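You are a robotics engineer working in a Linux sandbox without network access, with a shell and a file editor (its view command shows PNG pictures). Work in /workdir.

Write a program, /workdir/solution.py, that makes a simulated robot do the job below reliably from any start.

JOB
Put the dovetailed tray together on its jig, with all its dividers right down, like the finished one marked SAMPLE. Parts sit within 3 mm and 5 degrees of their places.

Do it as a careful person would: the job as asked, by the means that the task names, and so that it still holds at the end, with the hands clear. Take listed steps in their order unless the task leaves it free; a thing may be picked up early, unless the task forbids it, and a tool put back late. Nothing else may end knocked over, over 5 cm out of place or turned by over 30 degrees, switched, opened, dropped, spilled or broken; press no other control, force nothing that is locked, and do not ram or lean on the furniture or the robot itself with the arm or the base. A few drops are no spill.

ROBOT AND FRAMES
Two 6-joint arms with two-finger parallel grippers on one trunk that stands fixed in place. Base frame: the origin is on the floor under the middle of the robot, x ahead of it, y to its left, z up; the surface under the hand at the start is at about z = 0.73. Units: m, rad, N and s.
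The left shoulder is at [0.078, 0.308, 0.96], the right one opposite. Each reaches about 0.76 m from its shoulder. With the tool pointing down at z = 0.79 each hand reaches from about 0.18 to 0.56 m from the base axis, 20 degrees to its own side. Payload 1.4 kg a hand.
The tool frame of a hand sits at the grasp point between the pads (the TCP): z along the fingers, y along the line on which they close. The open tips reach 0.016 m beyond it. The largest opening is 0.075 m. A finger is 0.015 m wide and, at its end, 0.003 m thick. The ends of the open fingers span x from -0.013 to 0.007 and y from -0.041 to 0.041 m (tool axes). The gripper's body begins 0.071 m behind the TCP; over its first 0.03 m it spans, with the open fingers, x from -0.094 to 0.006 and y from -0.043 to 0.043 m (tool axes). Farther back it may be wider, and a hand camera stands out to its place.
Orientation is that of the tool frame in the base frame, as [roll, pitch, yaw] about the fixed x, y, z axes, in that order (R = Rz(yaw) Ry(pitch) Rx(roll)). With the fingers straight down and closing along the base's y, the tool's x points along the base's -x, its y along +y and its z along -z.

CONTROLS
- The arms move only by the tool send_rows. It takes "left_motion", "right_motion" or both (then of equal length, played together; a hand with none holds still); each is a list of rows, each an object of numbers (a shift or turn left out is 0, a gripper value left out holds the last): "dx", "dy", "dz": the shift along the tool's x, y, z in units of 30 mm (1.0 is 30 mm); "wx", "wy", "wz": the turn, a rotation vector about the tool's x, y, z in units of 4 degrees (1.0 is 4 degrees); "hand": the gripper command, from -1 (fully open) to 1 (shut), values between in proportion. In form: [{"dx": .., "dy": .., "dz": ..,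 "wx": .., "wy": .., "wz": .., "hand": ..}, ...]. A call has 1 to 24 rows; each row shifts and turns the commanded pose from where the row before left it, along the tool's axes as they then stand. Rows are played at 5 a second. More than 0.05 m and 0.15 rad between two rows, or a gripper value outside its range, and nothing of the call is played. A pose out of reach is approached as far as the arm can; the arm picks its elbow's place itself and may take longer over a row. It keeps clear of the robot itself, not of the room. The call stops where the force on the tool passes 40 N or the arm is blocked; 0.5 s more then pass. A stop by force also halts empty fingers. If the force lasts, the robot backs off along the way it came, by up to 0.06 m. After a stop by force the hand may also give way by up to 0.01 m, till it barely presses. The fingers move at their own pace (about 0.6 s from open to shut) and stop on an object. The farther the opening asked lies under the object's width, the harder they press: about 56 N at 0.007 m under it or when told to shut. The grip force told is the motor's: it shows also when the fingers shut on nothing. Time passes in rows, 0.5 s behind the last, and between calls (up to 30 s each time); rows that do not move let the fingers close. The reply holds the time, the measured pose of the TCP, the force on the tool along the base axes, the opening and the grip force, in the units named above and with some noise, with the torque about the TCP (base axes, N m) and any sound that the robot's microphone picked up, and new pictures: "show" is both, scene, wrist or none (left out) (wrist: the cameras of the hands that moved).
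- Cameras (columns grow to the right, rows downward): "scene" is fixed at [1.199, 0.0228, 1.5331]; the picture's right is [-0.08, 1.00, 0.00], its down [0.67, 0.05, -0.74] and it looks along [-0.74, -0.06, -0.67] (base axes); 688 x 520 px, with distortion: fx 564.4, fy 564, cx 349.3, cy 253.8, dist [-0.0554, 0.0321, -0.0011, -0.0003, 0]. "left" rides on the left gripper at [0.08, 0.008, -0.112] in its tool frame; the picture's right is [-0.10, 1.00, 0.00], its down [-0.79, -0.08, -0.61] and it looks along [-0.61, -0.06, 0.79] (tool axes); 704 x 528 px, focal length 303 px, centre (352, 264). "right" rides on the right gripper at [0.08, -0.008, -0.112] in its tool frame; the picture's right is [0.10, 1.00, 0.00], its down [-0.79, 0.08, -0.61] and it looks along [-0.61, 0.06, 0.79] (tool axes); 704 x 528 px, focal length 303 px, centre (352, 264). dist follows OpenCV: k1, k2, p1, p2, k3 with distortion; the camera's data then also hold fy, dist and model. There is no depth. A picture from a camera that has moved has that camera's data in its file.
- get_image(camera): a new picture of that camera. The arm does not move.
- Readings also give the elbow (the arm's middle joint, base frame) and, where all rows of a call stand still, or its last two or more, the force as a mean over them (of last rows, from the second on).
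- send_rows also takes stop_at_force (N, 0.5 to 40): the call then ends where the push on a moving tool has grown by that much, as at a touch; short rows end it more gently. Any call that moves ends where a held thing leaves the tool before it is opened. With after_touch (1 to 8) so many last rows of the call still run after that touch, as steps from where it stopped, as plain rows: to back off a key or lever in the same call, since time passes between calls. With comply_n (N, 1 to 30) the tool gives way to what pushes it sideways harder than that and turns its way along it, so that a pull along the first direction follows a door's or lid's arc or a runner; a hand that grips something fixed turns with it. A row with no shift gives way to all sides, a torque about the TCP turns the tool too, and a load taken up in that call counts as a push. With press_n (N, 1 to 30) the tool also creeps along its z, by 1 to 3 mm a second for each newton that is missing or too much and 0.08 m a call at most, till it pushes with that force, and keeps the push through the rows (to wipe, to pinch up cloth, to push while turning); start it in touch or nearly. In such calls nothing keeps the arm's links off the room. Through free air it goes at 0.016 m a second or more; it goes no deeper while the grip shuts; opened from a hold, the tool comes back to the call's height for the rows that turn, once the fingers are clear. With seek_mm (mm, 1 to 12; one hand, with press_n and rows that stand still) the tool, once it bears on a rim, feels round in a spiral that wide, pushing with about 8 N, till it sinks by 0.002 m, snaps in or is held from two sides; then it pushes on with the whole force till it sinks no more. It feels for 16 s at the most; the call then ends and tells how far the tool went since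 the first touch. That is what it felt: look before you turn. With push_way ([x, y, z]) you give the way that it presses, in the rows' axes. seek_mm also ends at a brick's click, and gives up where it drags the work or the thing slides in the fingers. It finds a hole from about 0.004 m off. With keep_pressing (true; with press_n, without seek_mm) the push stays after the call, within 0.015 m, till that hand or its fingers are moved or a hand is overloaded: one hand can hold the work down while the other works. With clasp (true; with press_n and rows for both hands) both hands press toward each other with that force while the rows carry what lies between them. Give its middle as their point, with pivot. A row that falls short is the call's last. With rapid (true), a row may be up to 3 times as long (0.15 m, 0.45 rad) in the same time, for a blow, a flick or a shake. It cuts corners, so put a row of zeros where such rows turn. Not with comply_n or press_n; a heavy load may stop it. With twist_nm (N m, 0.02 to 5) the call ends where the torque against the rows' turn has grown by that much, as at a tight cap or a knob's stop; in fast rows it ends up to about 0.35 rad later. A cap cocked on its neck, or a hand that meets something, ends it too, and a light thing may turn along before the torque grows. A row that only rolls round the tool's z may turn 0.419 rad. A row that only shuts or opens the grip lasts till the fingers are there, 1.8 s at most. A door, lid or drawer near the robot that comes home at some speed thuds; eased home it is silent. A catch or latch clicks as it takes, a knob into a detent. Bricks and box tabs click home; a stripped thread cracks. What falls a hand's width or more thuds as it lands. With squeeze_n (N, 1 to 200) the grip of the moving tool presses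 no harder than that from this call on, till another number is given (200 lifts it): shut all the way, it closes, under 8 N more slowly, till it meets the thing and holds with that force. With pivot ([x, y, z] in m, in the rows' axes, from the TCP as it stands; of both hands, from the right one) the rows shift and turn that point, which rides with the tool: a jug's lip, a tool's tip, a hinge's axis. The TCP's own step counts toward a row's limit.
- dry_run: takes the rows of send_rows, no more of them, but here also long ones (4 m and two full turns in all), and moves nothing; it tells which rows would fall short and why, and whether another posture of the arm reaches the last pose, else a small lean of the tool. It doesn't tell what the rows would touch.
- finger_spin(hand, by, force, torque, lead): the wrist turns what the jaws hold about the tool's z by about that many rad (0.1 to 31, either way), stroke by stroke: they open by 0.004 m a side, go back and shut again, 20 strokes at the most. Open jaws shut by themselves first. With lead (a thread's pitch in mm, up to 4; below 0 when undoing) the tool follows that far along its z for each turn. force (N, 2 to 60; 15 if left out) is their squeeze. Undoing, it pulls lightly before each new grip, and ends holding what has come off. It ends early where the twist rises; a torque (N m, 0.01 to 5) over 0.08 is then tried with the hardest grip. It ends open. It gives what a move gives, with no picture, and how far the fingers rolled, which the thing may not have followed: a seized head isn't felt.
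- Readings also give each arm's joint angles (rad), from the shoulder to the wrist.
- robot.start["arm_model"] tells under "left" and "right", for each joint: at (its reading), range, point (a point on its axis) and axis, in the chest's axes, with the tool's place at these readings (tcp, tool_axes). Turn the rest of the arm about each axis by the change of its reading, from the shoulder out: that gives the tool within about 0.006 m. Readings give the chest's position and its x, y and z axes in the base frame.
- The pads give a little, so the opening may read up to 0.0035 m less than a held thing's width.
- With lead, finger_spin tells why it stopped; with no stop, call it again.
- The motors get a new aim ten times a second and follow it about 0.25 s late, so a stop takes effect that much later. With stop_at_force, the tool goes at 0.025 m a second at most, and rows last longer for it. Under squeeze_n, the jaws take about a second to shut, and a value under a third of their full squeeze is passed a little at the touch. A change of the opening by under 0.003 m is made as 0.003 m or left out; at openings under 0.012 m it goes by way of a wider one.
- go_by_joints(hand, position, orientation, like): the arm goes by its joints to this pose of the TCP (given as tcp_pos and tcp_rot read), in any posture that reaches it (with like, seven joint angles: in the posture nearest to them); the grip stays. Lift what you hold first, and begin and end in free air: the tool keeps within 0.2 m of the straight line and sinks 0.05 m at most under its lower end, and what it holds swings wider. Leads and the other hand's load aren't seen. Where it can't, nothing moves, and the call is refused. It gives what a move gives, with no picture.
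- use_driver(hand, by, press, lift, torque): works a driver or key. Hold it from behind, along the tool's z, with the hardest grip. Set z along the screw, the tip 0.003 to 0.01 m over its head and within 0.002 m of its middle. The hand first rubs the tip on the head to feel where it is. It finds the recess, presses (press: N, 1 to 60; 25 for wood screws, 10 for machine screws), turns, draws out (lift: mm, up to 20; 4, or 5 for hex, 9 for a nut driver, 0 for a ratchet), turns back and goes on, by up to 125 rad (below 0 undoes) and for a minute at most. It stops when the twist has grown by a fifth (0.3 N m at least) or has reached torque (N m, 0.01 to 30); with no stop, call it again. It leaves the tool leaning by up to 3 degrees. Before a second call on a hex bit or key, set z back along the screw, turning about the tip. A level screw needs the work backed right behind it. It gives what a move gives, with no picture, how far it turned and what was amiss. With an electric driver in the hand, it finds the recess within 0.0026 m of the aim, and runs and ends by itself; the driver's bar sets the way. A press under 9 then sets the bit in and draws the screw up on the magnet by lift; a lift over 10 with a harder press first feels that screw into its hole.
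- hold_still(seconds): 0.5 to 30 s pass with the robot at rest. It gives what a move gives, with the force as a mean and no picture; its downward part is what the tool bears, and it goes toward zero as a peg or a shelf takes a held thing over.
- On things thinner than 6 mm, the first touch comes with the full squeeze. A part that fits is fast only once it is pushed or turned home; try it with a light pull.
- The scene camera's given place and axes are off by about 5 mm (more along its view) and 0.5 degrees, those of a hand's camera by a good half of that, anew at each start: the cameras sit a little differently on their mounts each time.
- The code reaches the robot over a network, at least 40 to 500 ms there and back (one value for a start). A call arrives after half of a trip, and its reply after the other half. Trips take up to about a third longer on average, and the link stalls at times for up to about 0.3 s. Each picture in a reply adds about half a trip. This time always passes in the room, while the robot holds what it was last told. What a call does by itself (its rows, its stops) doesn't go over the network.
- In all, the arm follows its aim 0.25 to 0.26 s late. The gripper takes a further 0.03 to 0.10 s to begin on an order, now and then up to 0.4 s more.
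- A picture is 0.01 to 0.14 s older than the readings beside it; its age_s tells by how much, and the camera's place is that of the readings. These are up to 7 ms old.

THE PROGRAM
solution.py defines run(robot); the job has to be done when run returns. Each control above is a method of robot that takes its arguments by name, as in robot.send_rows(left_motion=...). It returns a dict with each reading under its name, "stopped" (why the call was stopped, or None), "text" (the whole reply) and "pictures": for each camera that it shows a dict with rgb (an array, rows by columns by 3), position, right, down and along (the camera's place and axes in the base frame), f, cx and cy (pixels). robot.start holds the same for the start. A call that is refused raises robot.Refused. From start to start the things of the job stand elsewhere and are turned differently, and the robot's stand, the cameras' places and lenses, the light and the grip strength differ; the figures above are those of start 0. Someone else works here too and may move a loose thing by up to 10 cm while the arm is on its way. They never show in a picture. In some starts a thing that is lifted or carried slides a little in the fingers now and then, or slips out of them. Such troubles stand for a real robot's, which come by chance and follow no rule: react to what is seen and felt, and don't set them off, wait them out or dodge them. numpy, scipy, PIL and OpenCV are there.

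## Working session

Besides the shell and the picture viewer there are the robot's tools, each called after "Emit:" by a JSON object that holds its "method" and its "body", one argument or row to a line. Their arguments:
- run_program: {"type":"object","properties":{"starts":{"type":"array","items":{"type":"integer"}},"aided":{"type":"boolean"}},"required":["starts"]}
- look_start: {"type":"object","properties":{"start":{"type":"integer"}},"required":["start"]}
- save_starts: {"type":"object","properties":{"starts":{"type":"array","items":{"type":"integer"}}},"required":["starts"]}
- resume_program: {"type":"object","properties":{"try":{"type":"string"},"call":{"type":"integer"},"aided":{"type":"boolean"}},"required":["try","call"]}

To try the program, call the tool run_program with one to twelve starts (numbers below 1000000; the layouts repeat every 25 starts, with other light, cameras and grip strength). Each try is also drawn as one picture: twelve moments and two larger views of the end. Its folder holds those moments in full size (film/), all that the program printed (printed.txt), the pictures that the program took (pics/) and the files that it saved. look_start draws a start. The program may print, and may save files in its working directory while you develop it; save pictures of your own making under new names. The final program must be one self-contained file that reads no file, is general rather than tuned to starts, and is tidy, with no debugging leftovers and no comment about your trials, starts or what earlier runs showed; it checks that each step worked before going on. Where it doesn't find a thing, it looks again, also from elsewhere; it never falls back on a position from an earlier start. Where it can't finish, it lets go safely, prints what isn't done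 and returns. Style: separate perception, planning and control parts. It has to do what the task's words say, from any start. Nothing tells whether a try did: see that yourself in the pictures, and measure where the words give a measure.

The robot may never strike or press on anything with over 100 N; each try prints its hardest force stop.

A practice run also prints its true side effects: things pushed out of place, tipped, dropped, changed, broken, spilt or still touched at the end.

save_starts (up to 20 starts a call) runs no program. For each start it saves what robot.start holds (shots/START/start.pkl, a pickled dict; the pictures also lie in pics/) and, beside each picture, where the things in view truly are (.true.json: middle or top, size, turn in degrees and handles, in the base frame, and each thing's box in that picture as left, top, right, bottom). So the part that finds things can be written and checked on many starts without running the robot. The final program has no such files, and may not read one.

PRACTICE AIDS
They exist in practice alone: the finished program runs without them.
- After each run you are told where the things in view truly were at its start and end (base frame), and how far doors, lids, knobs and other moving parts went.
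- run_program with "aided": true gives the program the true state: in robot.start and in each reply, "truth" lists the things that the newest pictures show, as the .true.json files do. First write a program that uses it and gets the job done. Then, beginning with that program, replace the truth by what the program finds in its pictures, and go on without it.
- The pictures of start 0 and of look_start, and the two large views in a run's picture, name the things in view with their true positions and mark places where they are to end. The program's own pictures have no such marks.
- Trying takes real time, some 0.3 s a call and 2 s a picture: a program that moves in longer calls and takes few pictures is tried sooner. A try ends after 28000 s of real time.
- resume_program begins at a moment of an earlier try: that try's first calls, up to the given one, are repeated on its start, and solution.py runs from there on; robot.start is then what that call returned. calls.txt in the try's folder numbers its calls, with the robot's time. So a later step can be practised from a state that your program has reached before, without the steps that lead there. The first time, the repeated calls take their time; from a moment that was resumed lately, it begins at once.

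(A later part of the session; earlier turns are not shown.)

View /workdir/pics/a.png

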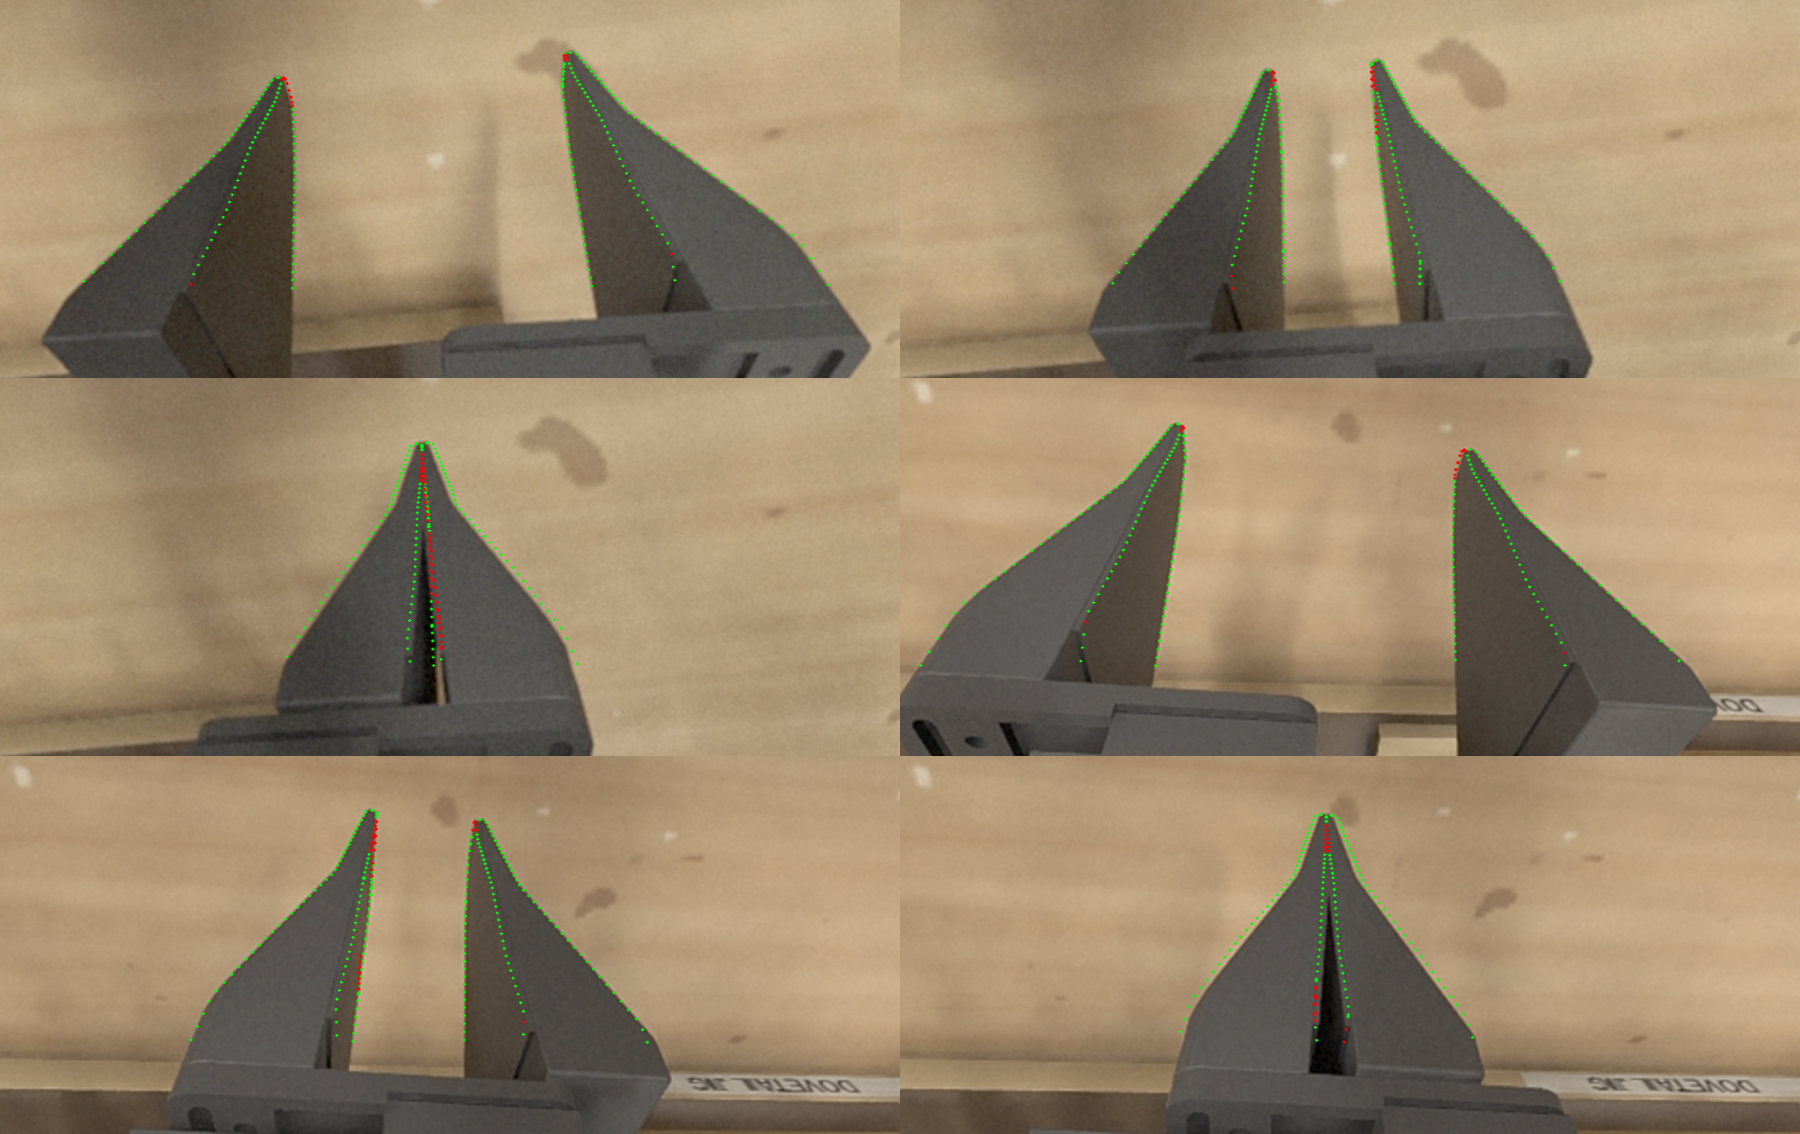

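```bash
cd /workdir && ls -la . dev src runs && cat src/a_geom.py && cat dev/kin0.py && cat dev/arm0.py
```

```text
.:
total 36
drwxr-xr-x  8 agent agent 4096 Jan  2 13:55 .
drwxr-xr-x 22 root  root  4096 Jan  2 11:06 ..
drwxr-xr-x  3 agent agent 4096 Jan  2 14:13 dev
drwxr-xr-x  2 agent agent 4096 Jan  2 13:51 pics
drwxr-xr-x  7 agent agent 4096 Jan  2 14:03 runs
drwxr-xr-x 42 agent agent 4096 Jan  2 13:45 shots
-rw-r--r--  1 agent agent 1673 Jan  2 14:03 solution.py
drwxr-xr-x  3 agent agent 4096 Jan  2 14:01 src
drwxr-xr-x  3 agent agent 4096 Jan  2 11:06 start0

dev:
total 174460
drwxr-xr-x 3 agent agent     4096 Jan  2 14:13 .
drwxr-xr-x 8 agent agent     4096 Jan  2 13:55 ..
drwxr-xr-x 2 agent agent     4096 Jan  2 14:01 __pycache__
-rw-r--r-- 1 agent agent     2007 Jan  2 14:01 arm0.py
-rw-r--r-- 1 agent agent     2327 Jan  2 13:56 ba0.py
-rw-r--r-- 1 agent agent     3506 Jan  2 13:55 cad0.py
-rw-r--r-- 1 agent agent 89280196 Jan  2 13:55 cams0.pkl
-rw-r--r-- 1 agent agent 89280196 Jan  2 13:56 cams1.pkl
-rw-r--r-- 1 agent agent      814 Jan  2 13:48 crops.py
-rw-r--r-- 1 agent agent     2709 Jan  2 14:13 fing.py
-rw-r--r-- 1 agent agent      777 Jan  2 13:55 fit0.py
-rw-r--r-- 1 agent agent      902 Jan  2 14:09 fit1.py
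-rw-r--r-- 1 agent agent     1237 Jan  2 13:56 k1.py
-rw-r--r-- 1 agent agent     2002 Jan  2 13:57 k2.py
-rw-r--r-- 1 agent agent      886 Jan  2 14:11 k3.py
-rw-r--r-- 1 agent agent     1650 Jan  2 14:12 k4.py
-rw-r--r-- 1 agent agent     1406 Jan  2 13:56 kin0.py
-rw-r--r-- 1 agent agent      705 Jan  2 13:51 mont.py
-rw-r--r-- 1 agent agent     1171 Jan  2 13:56 p0.json
-rw-r--r-- 1 agent agent     9056 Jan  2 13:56 vis0.py
-rw-r--r-- 1 agent agent      341 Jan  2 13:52 zoom.py

runs:
total 28
drwxr-xr-x 7 agent agent 4096 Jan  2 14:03 .
drwxr-xr-x 8 agent agent 4096 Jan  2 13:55 ..
drwxr-xr-x 3 agent agent 4096 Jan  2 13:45 003_start3
drwxr-xr-x 4 agent agent 4096 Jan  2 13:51 004_start3
drwxr-xr-x 4 agent agent 4096 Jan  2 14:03 005_start0
drwxr-xr-x 4 agent agent 4096 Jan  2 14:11 006_start0
drwxr-xr-x 4 agent agent 4096 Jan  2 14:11 006_start1

src:
total 16
drwxr-xr-x 3 agent agent 4096 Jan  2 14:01 .
drwxr-xr-x 8 agent agent 4096 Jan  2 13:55 ..
drwxr-xr-x 2 agent agent 4096 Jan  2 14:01 __pycache__
-rw-r--r-- 1 agent agent 1458 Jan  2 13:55 a_geom.py
import itertools
import math

import cv2
import numpy as np
from scipy.spatial import ConvexHull
from scipy.spatial.transform import Rotation

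MM = 0.001
DEG = math.pi / 180


# ============================================================================
# Rigid transforms
# ============================================================================

def skew(v):
    return np.array([[0.0, -v[2], v[1]], [v[2], 0.0, -v[0]], [-v[1], v[0], 0.0]])


def turn(rotvec):
    """Rotation matrix of a rotation vector."""
    return cv2.Rodrigues(np.asarray(rotvec, float))[0]


def rotvec(rotation):
    return Rotation.from_matrix(rotation).as_rotvec()


def pose(position=(0, 0, 0), rotation=None):
    out = np.eye(4)
    out[:3, 3] = position
    if rotation is not None:
        out[:3, :3] = rotation
    return out


def shift(x=0.0, y=0.0, z=0.0):
    return pose((x, y, z))


def spin(x=0.0, y=0.0, z=0.0):
    return pose(rotation=turn((x, y, z)))


def inverse(t):
    return pose(-t[:3, :3].T @ t[:3, 3], t[:3, :3].T)


def apply(t, points):
    return np.asarray(points) @ t[:3, :3].T + t[:3, 3]


def nudge(step):
    """Pose of a six-vector: shift, then rotation vector."""
    return pose(step[:3], turn(step[3:]))


def offset(a, b):
    """Six-vector that leads from pose a to pose b, in the axes of a."""
    d = inverse(a) @ b
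    return np.r_[d[:3, 3], rotvec(d[:3, :3])]


def blend(a, b, share):
    return a @ nudge(offset(a, b) * share)
import sys; sys.path.insert(0,'/workdir/src')
from a_geom import *
USED=[0,1,3,4,5,6]
def read_pose(r,h): return pose(r[h+'_tcp_pos'],Rotation.from_euler('xyz',r[h+'_tcp_rot']).as_matrix())
def mk(p,yaw=0,tilt=0,lean=0):
    return pose(p)@spin(z=yaw*DEG)@spin(x=lean*DEG)@spin(y=(180-tilt)*DEG)
class Kin:
    def __init__(s,start,h):
        m=start['arm_model'][h];c=np.array(start['chest position'])
        s.q0=np.array(m['at'])[USED];s.rng=np.array(m['range'])[USED]
        s.pt=np.array(m['point'])[USED]+c;s.ax=np.array(m['axis'])[USED];s.ax/=np.linalg.norm(s.ax,axis=1)[:,None]
        s.T0=pose(np.array(m['tcp'])+c,Rotation.from_matrix(np.array(m['tool_axes']).T).as_matrix())
    def fk(s,q,jac=False):
        R=np.eye(3);t=np.zeros(3);A=[];P=[]
        for a,p,d in zip(s.ax,s.pt,q-s.q0):
            A.append(R@a);P.append(R@p+t);Q=turn(a*d);t=t+R@(p-Q@p);R=R@Q
        T=pose(t,R)@s.T0
        if not jac: return T
        A=np.array(A);P=np.array(P)
        return T,np.vstack([np.cross(A,T[:3,3]-P).T,A.T]),P
    def ik(s,T,q,n=30):
        q=np.array(q,float)
        for i in range(n):
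            X,J,_=s.fk(q,True);e=np.r_[T[:3,3]-X[:3,3],0.3*rotvec(T[:3,:3]@X[:3,:3].T)];J[3:]*=.3
            if np.abs(e).max()<1e-6: break
            d=np.linalg.solve(J.T@J+1e-5*np.eye(6),J.T@e);q+=d*min(1,0.4/np.abs(d).max())
            q[2]=max(q[2],0.26)
        return q,np.linalg.norm(e)
from kin0 import *
import pickle,time
class Arm:
    def __init__(s,robot,h,log):
        s.r=robot;s.h=h;s.k=Kin(robot.start,h);s.log=log;s.last=robot.start
        s.q=np.array(robot.start[h+'_joint angles'])[USED];s.tag=''
    def took(s,r):
        s.last=r;s.q=np.array(r[s.h+'_joint angles'])[USED]
        s.log.append((s.h,s.tag,s.qa.copy(),r))
        if r['stopped']: print('STOP',s.h,s.tag,r['stopped'])
        return r
    def ik(s,T):
        k=s.k;w=T[:3,3]-0.2*T[:3,2]-0.045*T[:3,0];a=np.arctan2(w[1]-k.pt[0][1],w[0]-.06)
        q6=((np.arctan2(-T[1,0],-T[0,0])-a+np.pi)%(2*np.pi)-np.pi)*k.ax[5][2]
        q,e=k.ik(T,[a*k.ax[0][2],1,0.9,1.2,1.57,q6],40)
        return q if e<1e-4 and q[2]>0.45 and np.all(q>k.rng[:,0]+.05) and np.all(q<k.rng[:,1]-.05) else None
    def jump(s,T):
        s.qa=s.ik(T);s.C=T
        return s.took(s.r.go_by_joints(hand=s.h,position=list(T[:3,3]),orientation=list(Rotation.from_matrix(T[:3,:3]).as_euler('xyz'))))
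    def play(s,qs,pic=False,hand=None,**kw):
        rows=[]
        for q in qs:
            T=s.k.fk(q);d=offset(s.C,T);s.C=T
            row=dict(zip(('dx','dy','dz','wx','wy','wz'),map(float,np.r_[d[:3]/.03,d[3:]/(4*DEG)])))
            if hand is not None: row['hand']=hand
            rows.append(row)
        s.qa=np.array(q)
        while rows:
            r=s.r.send_rows(**{s.h+'_motion':rows[:24]},show='wrist' if pic and len(rows)<=24 else 'none',**kw);rows=rows[24:]
        return s.took(r)
    def path(s,T,step=0.03):
        d=offset(s.C,T);n=int(max(1,np.ceil(np.linalg.norm(d[:3])/step),np.ceil(np.linalg.norm(d[3:])/.12)));q=s.qa;qs=[]
        for i in range(n):
            q,_=s.k.ik(blend(s.C,T,(i+1)/n),q);qs.append(q)
        return qs
    def go(s,T,pic=False,step=0.03,**kw):
        qs=s.path(T,step);return s.play(qs+[qs[-1]]*2,pic,**kw)
    def goq(s,q,pic=False,**kw):
        n=int(max(1,np.ceil(np.abs(q-s.qa).max()/.06)));qs=[s.qa+(q-s.qa)*(i+1)/n for i in range(n)]
        return s.play(qs+[q]*2,pic,**kw)
```

```bash
cd /workdir && cat dev/vis0.py && cat dev/cad0.py && cat dev/p0.json && cat solution.py
```

```text
import sys; sys.path.insert(0,'/workdir/src')
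from a_geom import *
TABLE,BOARD,PLY,OAK,WALNUT,BIRCH,ROBOT=range(7)
ALBEDO=np.array([[215,180,135],[85,72,70],[170,140,95],[195,150,95],[105,72,58],[200,185,145],[60,62,66]],float)
class Shape:
    def __init__(s,pieces,material,spacing=0.003):
        s.material=material
        planes=[];pts=[];dirs=[];s.verts=[];ref=[];base=0
        for pc in pieces:
            pc=np.asarray(pc,float);h=ConvexHull(pc);s.verts.append(pc)
            eq=h.equations
            _,first=np.unique(np.round(eq,5)+0.0,axis=0,return_index=True)
            planes.append(eq[first])
            for f,nb in enumerate(h.neighbors):
                for k,g in enumerate(nb):
                    if g>f and eq[f,:3]@eq[g,:3]<0.995:
                        a,b=pc[np.delete(h.simplices[f],k)]
                        L=np.linalg.norm(b-a)
                        if L<0.0025: continue
                        n=max(1,int(L/spacing))
                        t=(np.arange(n)+.5)/n
                        ia,ib=np.delete(h.simplices[f],k)+base;ref+=[(ia,ib,x) for x in t]
                        pts.append(a+np.outer(t,b-a));dirs.append(np.tile((b-a)/L,(n,1)))
            base+=len(pc)
        s.ref=np.array(ref)
        K=max(map(len,planes))
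        s.planes=np.array([np.vstack([p]+[p[:1]]*(K-len(p))) for p in planes]).astype(np.float32)
        s.points=np.vstack(pts);s.dirs=np.vstack(dirs)
        v=np.vstack(s.verts);s.low=v.min(0);s.high=v.max(0)
    def cast(s,o,d):
        dist=np.full(len(d),np.inf);nor=np.zeros((len(d),3))
        with np.errstate(all='ignore'):
            a=(s.low-o)/d;b=(s.high-o)/d
            near=np.minimum(a,b).max(1);far=np.maximum(a,b).min(1)
            idx=np.flatnonzero((near<=far)&(far>0))
            if not len(idx): return dist,nor
            P,K,_=s.planes.shape
            n=s.planes[...,:3]
            den=(d[idx].astype(np.float32)@n.reshape(-1,3).T).reshape(-1,P,K)
            t=-(n@o.astype(np.float32)+s.planes[...,3])/den
            enter=np.where(den<0,t,-np.inf);leave=np.where(den>=0,t,np.inf).min(2)
            tin=enter.max(2);tin[(tin>leave)|(tin<=0)]=np.inf
            p=tin.argmin(1);r=np.arange(len(idx))
            dist[idx]=tin[r,p];nor[idx]=n[p,enter[r,p].argmax(1)]
        return dist,nor
def box(x0,x1,y0,y1,z0,z1): return list(itertools.product((x0,x1),(y0,y1),(z0,z1)))
def prism(xy,z0,z1): return [(x,y,z) for x,y in xy for z in (z0,z1)]
class Cam:
    def __init__(s,p):
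        s.pose=pose(p['position'],Rotation.from_matrix(np.column_stack([p['right'],p['down'],p['along']])).as_matrix())
        s.f=np.array([p['f'],p.get('fy',p['f'])]);s.c=np.array([p['cx'],p['cy']])-0.5
        s.rgb=np.asarray(p['rgb'])
        if np.any(p.get('dist',0)):
            K=np.array([[s.f[0],0,s.c[0]],[0,s.f[1],s.c[1]],[0,0,1]])
            s.rgb=cv2.undistort(s.rgb,K,np.asarray(p['dist'],float))
        s.img=cv2.GaussianBlur(s.rgb.astype(np.float32),(0,0),0.6)
        s.mask=np.ones(s.rgb.shape[:2],bool)
    def project(s,pc): return pc[...,:2]/pc[...,2:]*s.f+s.c
    def rays(s,uv): return np.column_stack([(uv-s.c)/s.f,np.ones(len(uv))])
def cast(cam,bodies,uv):
    d=cam.rays(uv);dist=np.full(len(d),np.inf);nor=np.zeros((len(d),3));who=np.full(len(d),-1)
    for i,(sh,T) in enumerate(bodies):
        X=inverse(T)@cam.pose
        t,n=sh.cast(X[:3,3],d@X[:3,:3].T)
        m=t<dist;dist[m]=t[m];nor[m]=n[m]@T[:3,:3].T;who[m]=i
    return dist,nor,who
def colour(bodies,nor,who):
    mat=np.array([b[0].material for b in bodies]+[TABLE])[who]
    up=np.where(who<0,1,nor[:,2])
    mat=np.where((mat==BOARD)&(up<.5),PLY,mat)
    return ALBEDO[mat]*(0.62+0.38*np.clip(up,0,1))[:,None]
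def edges(cam,bodies,gap=1.0):
    B=[];I=[];PC=[];DC=[]
    for i,(sh,T) in enumerate(bodies):
        X=inverse(cam.pose)@T
        PC.append(apply(X,sh.points));DC.append(sh.dirs@X[:3,:3].T);B.append(np.full(len(sh.points),i));I.append(np.arange(len(sh.points)))
    B,I,PC,DC=map(np.concatenate,(B,I,PC,DC))
    m=PC[:,2]>0.02;B,I,PC,DC=B[m],I[m],PC[m],DC[m]
    uv=cam.project(PC);H,W=cam.mask.shape
    m=(uv[:,0]>5)&(uv[:,0]<W-6)&(uv[:,1]>5)&(uv[:,1]<H-6)
    m[m]=cam.mask[uv[m,1].astype(int),uv[m,0].astype(int)]
    B,I,PC,DC,uv=B[m],I[m],PC[m],DC[m],uv[m]
    tg=cam.project(PC+DC*1e-4)-uv;tg/=np.linalg.norm(tg,axis=1)[:,None]+1e-12
    m=cast(cam,bodies,uv)[0]>PC[:,2]-0.0005
    B,I,PC,uv,tg=B[m],I[m],PC[m],uv[m],tg[m]
    nr=np.column_stack([-tg[:,1],tg[:,0]])
    a=cast(cam,bodies,uv-0.3*nr);b=cast(cam,bodies,uv+0.3*nr)
    ca=colour(bodies,*a[1:]);cb=colour(bodies,*b[1:])
    with np.errstate(all='ignore'):
        m=(a[2]!=b[2])|((a[1]*b[1]).sum(1)<0.9)|(np.abs(a[0]-b[0])>0.004)
    m&=((a[2]==B)|(b[2]==B))
    B,I,PC,uv,nr,ca,cb=[x[m] for x in (B,I,PC,uv,nr,ca,cb)]
    a=[x[m] for x in a];b=[x[m] for x in b]
    a2=cast(cam,bodies,uv-2.5*nr);b2=cast(cam,bodies,uv+2.5*nr)
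    clean=(a2[2]==a[2])&(b2[2]==b[2])&((a2[1]-a[1])**2).sum(1).__lt__(0.05)&((b2[1]-b[1])**2).sum(1).__lt__(0.05)
    return dict(B=B,I=I,PC=PC,uv=uv,nr=nr,con=cb-ca,clean=clean)
def match(cam,E,R):
    uv,nr=E['uv'],E['nr'];tg=np.column_stack([nr[:,1],-nr[:,0]])
    s=np.arange(-R-1.5,R+1.51,0.5)
    prof=0
    for k in (-1.5,0,1.5):
        xy=(uv[:,None]+s[None,:,None]*nr[:,None]+k*tg[:,None]).astype(np.float32)
        prof=prof+cv2.remap(cam.img,xy[...,0],xy[...,1],cv2.INTER_CUBIC,borderMode=cv2.BORDER_REPLICATE)/3
    g=prof[:,2:]-prof[:,:-2];s=s[1:-1]
    con=E['con'];cn=np.linalg.norm(con,axis=1)
    mag=np.linalg.norm(g,axis=2)
    sc=np.where((cn>45)[:,None],(g*(con/(cn[:,None]+1e-9))[:,None]).sum(2),mag)
    mid=sc[:,1:-1];pk=(mid>sc[:,:-2])&(mid>=sc[:,2:])&(mid>5)
    w=np.where(pk,np.sqrt(np.abs(mid))*np.exp(-0.5*(s[1:-1]/(0.7*R))**2),0)
    k=w.argmax(1);r=np.arange(len(k));ok=w[r,k]>0
    y0,y1,y2=sc[r,k],sc[r,k+1],sc[r,k+2]
    off=s[k+1]+0.25*(y0-y2)/np.minimum(y0-2*y1+y2,-1e-6)
    return np.where(ok,off,0),np.where(ok,y1,0)
def jac_cam(cam,PC,nr):
    gp=np.column_stack([nr*cam.f/PC[:,2:],-(nr*cam.f*PC[:,:2]).sum(1)/PC[:,2]**2])
    return -np.hstack([gp,np.cross(PC,gp)])
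def fit_cam(cam,bodies,Rs=(8,5,3,2,2)):
    for R in Rs:
        E=edges(cam,bodies);off,st=match(cam,E,R)
        J=jac_cam(cam,E['PC'],E['nr']);w0=np.minimum(st/25,1)*np.where(E['clean'],1,0.2);x=np.zeros(6)
        for it in range(6):
            r=off-J@x;w=w0/(1+(r/(R/5))**2)
            x=np.linalg.solve((J.T*w)@J+np.eye(6)*100,(J.T*w)@off)
        cam.pose=cam.pose@nudge(x)
    r=off-J@x;m=E['clean']
    return ((np.abs(r[m])<0.7)&(st[m]>0)).mean(),np.median(np.abs(r[m&(st>0)])),m.sum()
def coarse(cam,bodies,pivot,span=7*DEG,n=4000,seed=0):
    E=edges(cam,bodies);cn=np.linalg.norm(E['con'],axis=1);idx=np.flatnonzero((cn>50)&E['clean'])
    rng=np.random.default_rng(seed);idx=rng.permutation(idx)[:400]
    PC=E['PC'][idx];nr=E['nr'][idx]*np.sign(E['con'][idx].sum(1))[:,None]
    bins=(np.round(np.arctan2(nr[:,1],nr[:,0])/(2*np.pi)*12).astype(int))%12
    g=np.log(cv2.GaussianBlur(cam.img.mean(2),(0,0),1.2)+15)
    gx=cv2.Sobel(g,cv2.CV_32F,1,0)/8;gy=cv2.Sobel(g,cv2.CV_32F,0,1)/8;mag=np.hypot(gx,gy)+1e-6
    maps=[]
    for b in range(12):
        c=np.clip((gx*np.cos(b*np.pi/6)+gy*np.sin(b*np.pi/6))/mag,0,1)**8*np.clip(mag/0.04-0.3,0,1)*cam.mask
        maps.append(c.astype(np.float32))
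    H,W=g.shape
    def score(X,M):
        R=Rotation.from_rotvec(X[:,3:]).as_matrix()
        p=np.einsum('hni,hij->hnj',PC[None]-pivot-X[:,None,:3],R)+pivot
        uv=cam.project(p);u=np.clip(uv[...,0],0,W-1).round().astype(int);v=np.clip(uv[...,1],0,H-1).round().astype(int)
        return M[bins[None],v,u].mean(1)
    X=np.hstack([rng.normal(0,0.004,(n,3)),rng.uniform(-span,span,(n,3))]);sig=np.r_[[0.004]*3,[1*DEG]*3]
    for blur in (7,5,4,3,2,1.5):
        M=np.array([cv2.GaussianBlur(cv2.dilate(m,np.ones((int(blur)|1,)*2)),(0,0),blur*.6) for m in maps])
        sc=score(X,M);top=X[np.argsort(-sc)[:30]]
        X=np.vstack([top,np.repeat(top,40,0)+rng.normal(size=(1200,6))*sig]);sig=sig*0.75
    x=top[0];cam.pose=cam.pose@pose(pivot)@nudge(x)@pose(-pivot)
    return sc.max()
def draw(cam,bodies,s=2,crop=None):
    E=edges(cam,bodies)
    im=cv2.resize((255*(cam.rgb/255.)**0.7).astype('uint8'),None,fx=s,fy=s,interpolation=cv2.INTER_CUBIC)
    for (u,v),c in zip(E['uv'],E['clean']): cv2.circle(im,(int(((u+.5)*s-.5)*8),int(((v+.5)*s-.5)*8)),8,(0,255,0) if c else (255,0,0),-1,cv2.LINE_AA,3)
    if crop: im=im[crop[1]*s:crop[3]*s,crop[0]*s:crop[2]*s]
    return im
def handmask(hand):
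    m=np.ones((528,704),np.uint8)
    poly=np.array([(130,370),(150,335),(235,255),(268,215),(290,215),(292,395),(355,395),(355,350),(440,350),(425,200),(450,200),(520,285),(620,365),(560,470),(520,528),(180,528),(190,430)])
    if hand=='right': poly[:,0]=704-poly[:,0]-60;poly=np.array([(100,372),(150,310),(225,250),(262,208),(280,212),(268,355),(345,355),(345,395),(410,395),(410,225),(440,222),(480,290),(560,370),(510,440),(500,528),(190,528),(140,450)])
    cv2.fillPoly(m,[poly.astype(np.int32)],0);return m.astype(bool)
from vis0 import *
P0=dict(mx=71,my=75,mw=9,ml=29,bh=8,bg=0.5,bw=12,bl=25,
 s_g1=20,s_g2=60,s_gw=7,s_gd=4,s_sx=104,s_n=7,s_w=12,s_d=7.5,
 e_sh=63.5,e_n=5.5,e_w=11,e_g=22,e_gw=7,e_gd=4,e_tl=5,e_tn=1.5,e_tx=1,
 d_c=1,d_k=2,l_g1=20,l_g2=60,l_gw=7,l_gz=20,sd_g=22,sd_gw=7,sd_gz=20,
 rl=24,rlw=12,rl0=186,rl1=358,rr=36,rrw=12,rr0=-154,rr1=-378,rh=24,rs=1)
def S(pcs,mat,sp=0.003): return Shape([np.array(p,float)*MM for p in pcs],mat,sp)
def mirror(pcs): return pcs+[[(-x,y,z) for x,y,z in p] for p in pcs]
def side(p):
    g=p['s_gw']/2;d=7-p['s_gd'];sd=7-p['s_d'];sx=p['s_sx'];n=p['s_n']/2;w=p['s_w']/2
    pcs=[box(p['s_g1']+g,p['s_g2']-g,d,7,0,48),box(p['s_g2']+g,80,d,7,0,48),prism([(80,sd),(80,7),(sx-n,7),(sx-w,sd)],0,48),prism([(120,sd),(120,7),(sx+n,7),(sx+w,sd)],0,48),box(p['my']-14,p['my']+14,-4,4,-8,0)]
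    return S(mirror(pcs)+[box(-120,120,-7,sd,0,48),box(-80,80,sd,d,0,48),box(g-p['s_g1'],p['s_g1']-g,d,7,0,48)],OAK)
def end(p):
    g=p['e_gw']/2;d=7-p['e_gd'];sh=p['e_sh'];n=p['e_n']/2;w=p['e_w']/2;tl=p['e_tl'];tn=p['e_tn'];tx=p['e_tx']
    tail=prism([(sh,-n),(sh,n),(71,w),(71,-w)],tl,48-tl)+prism([(sh,tn-n),(sh,n-tn),(71-tx,w-tn),(71-tx,tn-w)],0,48)
    return S(mirror([box(p['e_g']+g,sh,d,7,0,48),tail])+[box(-sh,sh,-7,d,0,48),box(g-p['e_g'],p['e_g']-g,d,7,0,48)],WALNUT)
def tooth(x0,x1,z0,z1,c,k):
    o=[(x0+k,z0),(x1-k,z0),(x1,z0+k),(x1,z1-k),(x1-k,z1),(x0+k,z1),(x0,z1-k),(x0,z0+k)]
    i=[(x0+k+c/2,z0+c),(x1-k-c/2,z0+c),(x1-c,z0+k+c/2),(x1-c,z1-k-c/2),(x1-k-c/2,z1-c),(x0+k+c/2,z1-c),(x0+c,z1-k-c/2),(x0+c,z0+k+c/2)]
    return [(x,y,z) for x,z in o for y in (c-3,3-c)]+[(x,y,z) for x,z in i for y in (-3,3)]
def divider(L,slots,w,z0,z1,p):
    xs=[-L/2]+[s+e*w/2 for s in slots for e in (-1,1)]+[L/2]
    return S([tooth(a,b,0,40,p['d_c'],p['d_k']) for a,b in zip(xs[::2],xs[1::2])]+[box(-L/2+6,L/2-6,-3,3,z0,z1)],BIRCH)
def bottom(p):
    mx,my,w,l=p['mx'],p['my'],p['mw']/2,p['ml']/2
    return S(mirror([box(mx+w,84,-126,126,0,12),box(mx-w,mx+w,-126,-my-l,0,12),box(mx-w,mx+w,my+l,126,0,12),box(mx-w,mx+w,l-my,my-l,0,12)])+[box(w-mx,mx-w,-126,126,0,12)],OAK)
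def blocks(p):
    g,w,l,h=p['bg'],p['bw'],p['bl'],p['bh'];pcs=[]
    for s in (-1,1): pcs+=[box(84+g,84+g+w,s*(126-l),s*(126+g+w),0,h),box(84-l,84+g,s*(126+g),s*(126+g+w),0,h)]
    return S(mirror(pcs),BIRCH)
def rails(p,cx,x,w,y0,y1,slots):
    ys=[y0]+[y+e*(t+p['rs'])/2 for y,t in slots for e in (-1,1)]+[y1];pcs=[]
    for s in (-1,1):
        pcs+=[box(cx+s*x-w/2,cx+s*x+w/2,a,b,10,p['rh']) for a,b in zip(ys[::2],ys[1::2])]+[box(cx+s*x-w/2,cx+s*x+w/2,y0,y1,0,10)]
    return S(pcs,BIRCH)
MAKE=dict(side=side,end=end,bottom=bottom,blocks=blocks,
 long=lambda p:divider(201,[-p['l_g2'],-p['l_g1'],p['l_g1'],p['l_g2']],p['l_gw'],1,p['l_gz'],p),
 short=lambda p:divider(135,[-p['sd_g'],p['sd_g']],p['sd_gw'],p['sd_gz'],39,p),
 board=lambda p:S([box(-102,162,-390,390,-20,0)],BOARD,0.005),
 rl=lambda p:rails(p,30,p['rl'],p['rlw'],p['rl0'],p['rl1'],[(200,6),(244,6),(290,14),(340,14)]),
 rr=lambda p:rails(p,0,p['rr'],p['rrw'],p['rr1'],p['rr0'],[(-361,14),(-316,14),(-276,6),(-240,6),(-204,6),(-168,6)]))
PLACE=[('board',shift()),('bottom',shift()),('blocks',shift()),('rl',shift()),('rr',shift())]+[('side',shift(.03,y,.01)) for y in (.29,.34)]+[('long',shift(.03,y,.01)) for y in (.2,.244)]+[('short',shift(0,y,.01)) for y in (-.168,-.204,-.24,-.276)]+[('end',shift(0,y,.01)@spin(z=np.pi)) for y in (-.316,-.361)]
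def world(p,J):
    sh={k:f(p) for k,f in MAKE.items()}
    return [(sh[k],J@T) for k,T in PLACE]
{"mx": 70.95805546924629, "my": 70.01188477081469, "mw": 8.650280800305076, "ml": 30.97444370030048, "bh": 8.030347841195061, "bg": 0.8161815799421891, "bw": 11.630294498822384, "bl": 25.389183737998177, "s_g1": 20.02748943429301, "s_g2": 60.09169808006934, "s_gw": 6.918549401345275, "s_gd": 4.12075639295506, "s_sx": 104.09266270391431, "s_n": 7.9607067374932345, "s_w": 12.143620171509847, "s_d": 7.298536912842837, "e_sh": 63.65584641349059, "e_n": 6.448872172217612, "e_w": 10.817071176694384, "e_g": 21.546617969198632, "e_gw": 6.965814363520145, "e_gd": 4.128653225090117, "e_tl": 4.400644363449735, "e_tn": 1.191315563616496, "e_tx": 1.5496908171502666, "d_c": 0.45740030780448065, "d_k": 1.5944219404530435, "l_g1": 19.972020913098945, "l_g2": 60.009567542985174, "l_gw": 6.675325999694044, "l_gz": 19.354849317400024, "sd_g": 21.46560481141684, "sd_gw": 6.752568695389443, "sd_gz": 20.707414826147357, "rl": 25.058332620000247, "rlw": 13.67922959918028, "rl0": 185.0368997881701, "rl1": 354.9372065985228, "rr": 37.03677847055517, "rrw": 13.84742526677445, "rr0": -153.1254469908815, "rr1": -376.1965280993996, "rh": 23.75628357518711, "rs": 1.2651295635508217}import sys; sys.path.insert(0,'/workdir/dev')
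from arm0 import *
def run(robot):
    log=[]
    try: work(robot,log)
    finally: pickle.dump((robot.start,log),open('log.pkl','wb'))
def work(robot,log):
    rng=np.random.default_rng(1);t0=time.time()
    cx,cy=.53,-.095
    for h,sg in (('left',1),('right',-1)):
        a=Arm(robot,h,log);a.jump(mk([.36,sg*.27,.9]))
        a.tag='rand'
        for i in range(20):
            while True:
                T=mk([rng.uniform(.42,.58),cy+sg*rng.uniform(-.1,.3),rng.uniform(.86,.9)],rng.uniform(-100,100),rng.uniform(0,30),rng.uniform(-10,10))
                q=a.ik(T)
                if q is not None and abs(q[5]-a.qa[5])<1.7: break
            a.go(T,True)
        print('rand',time.time()-t0,a.last['clock'])
        a.go(mk([.53,cy+sg*.12,.86],0,30));q0=a.qa.copy();step=np.array([1,4,4,2,1.5,1.5])*1e-3
        a.tag='ramp'
        for k in list(range(1,25))+list(range(23,-10,-1)): a.play([q0+k*step],k%4==0 and h=='left' or k%8==0)
        print('ramp',time.time()-t0,a.last['clock'])
        a.tag='dither'
        band=np.array([6,28,-28,14,10,10])*1e-3
        for i in range(10):
            q=q0+rng.uniform(-1,1,6)*.01
            if i<5: qs=[q+band*(-1)**k*1.6*(1-k/22) for k in range(23)]
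            else: qs=[q+band*(-1)**(k//2)*1.6*(1-k/22) for k in range(23)]
            a.play(qs,i%2==0)
        a.tag='grip'
        a.go(mk([.30,sg*.27,.80],0,-10))
        for g in (-1,-.5,0,.3,.6,1,-1):
            a.play([a.qa]*2,True,hand=g);print(g,a.last[h+'_grip_width'],a.last[h+'_finger_force'])
        a.go(mk([.3,sg*.4,.92]))
    pickle.dump((robot.start,log),open('log.pkl','wb'));print(time.time()-t0)
```

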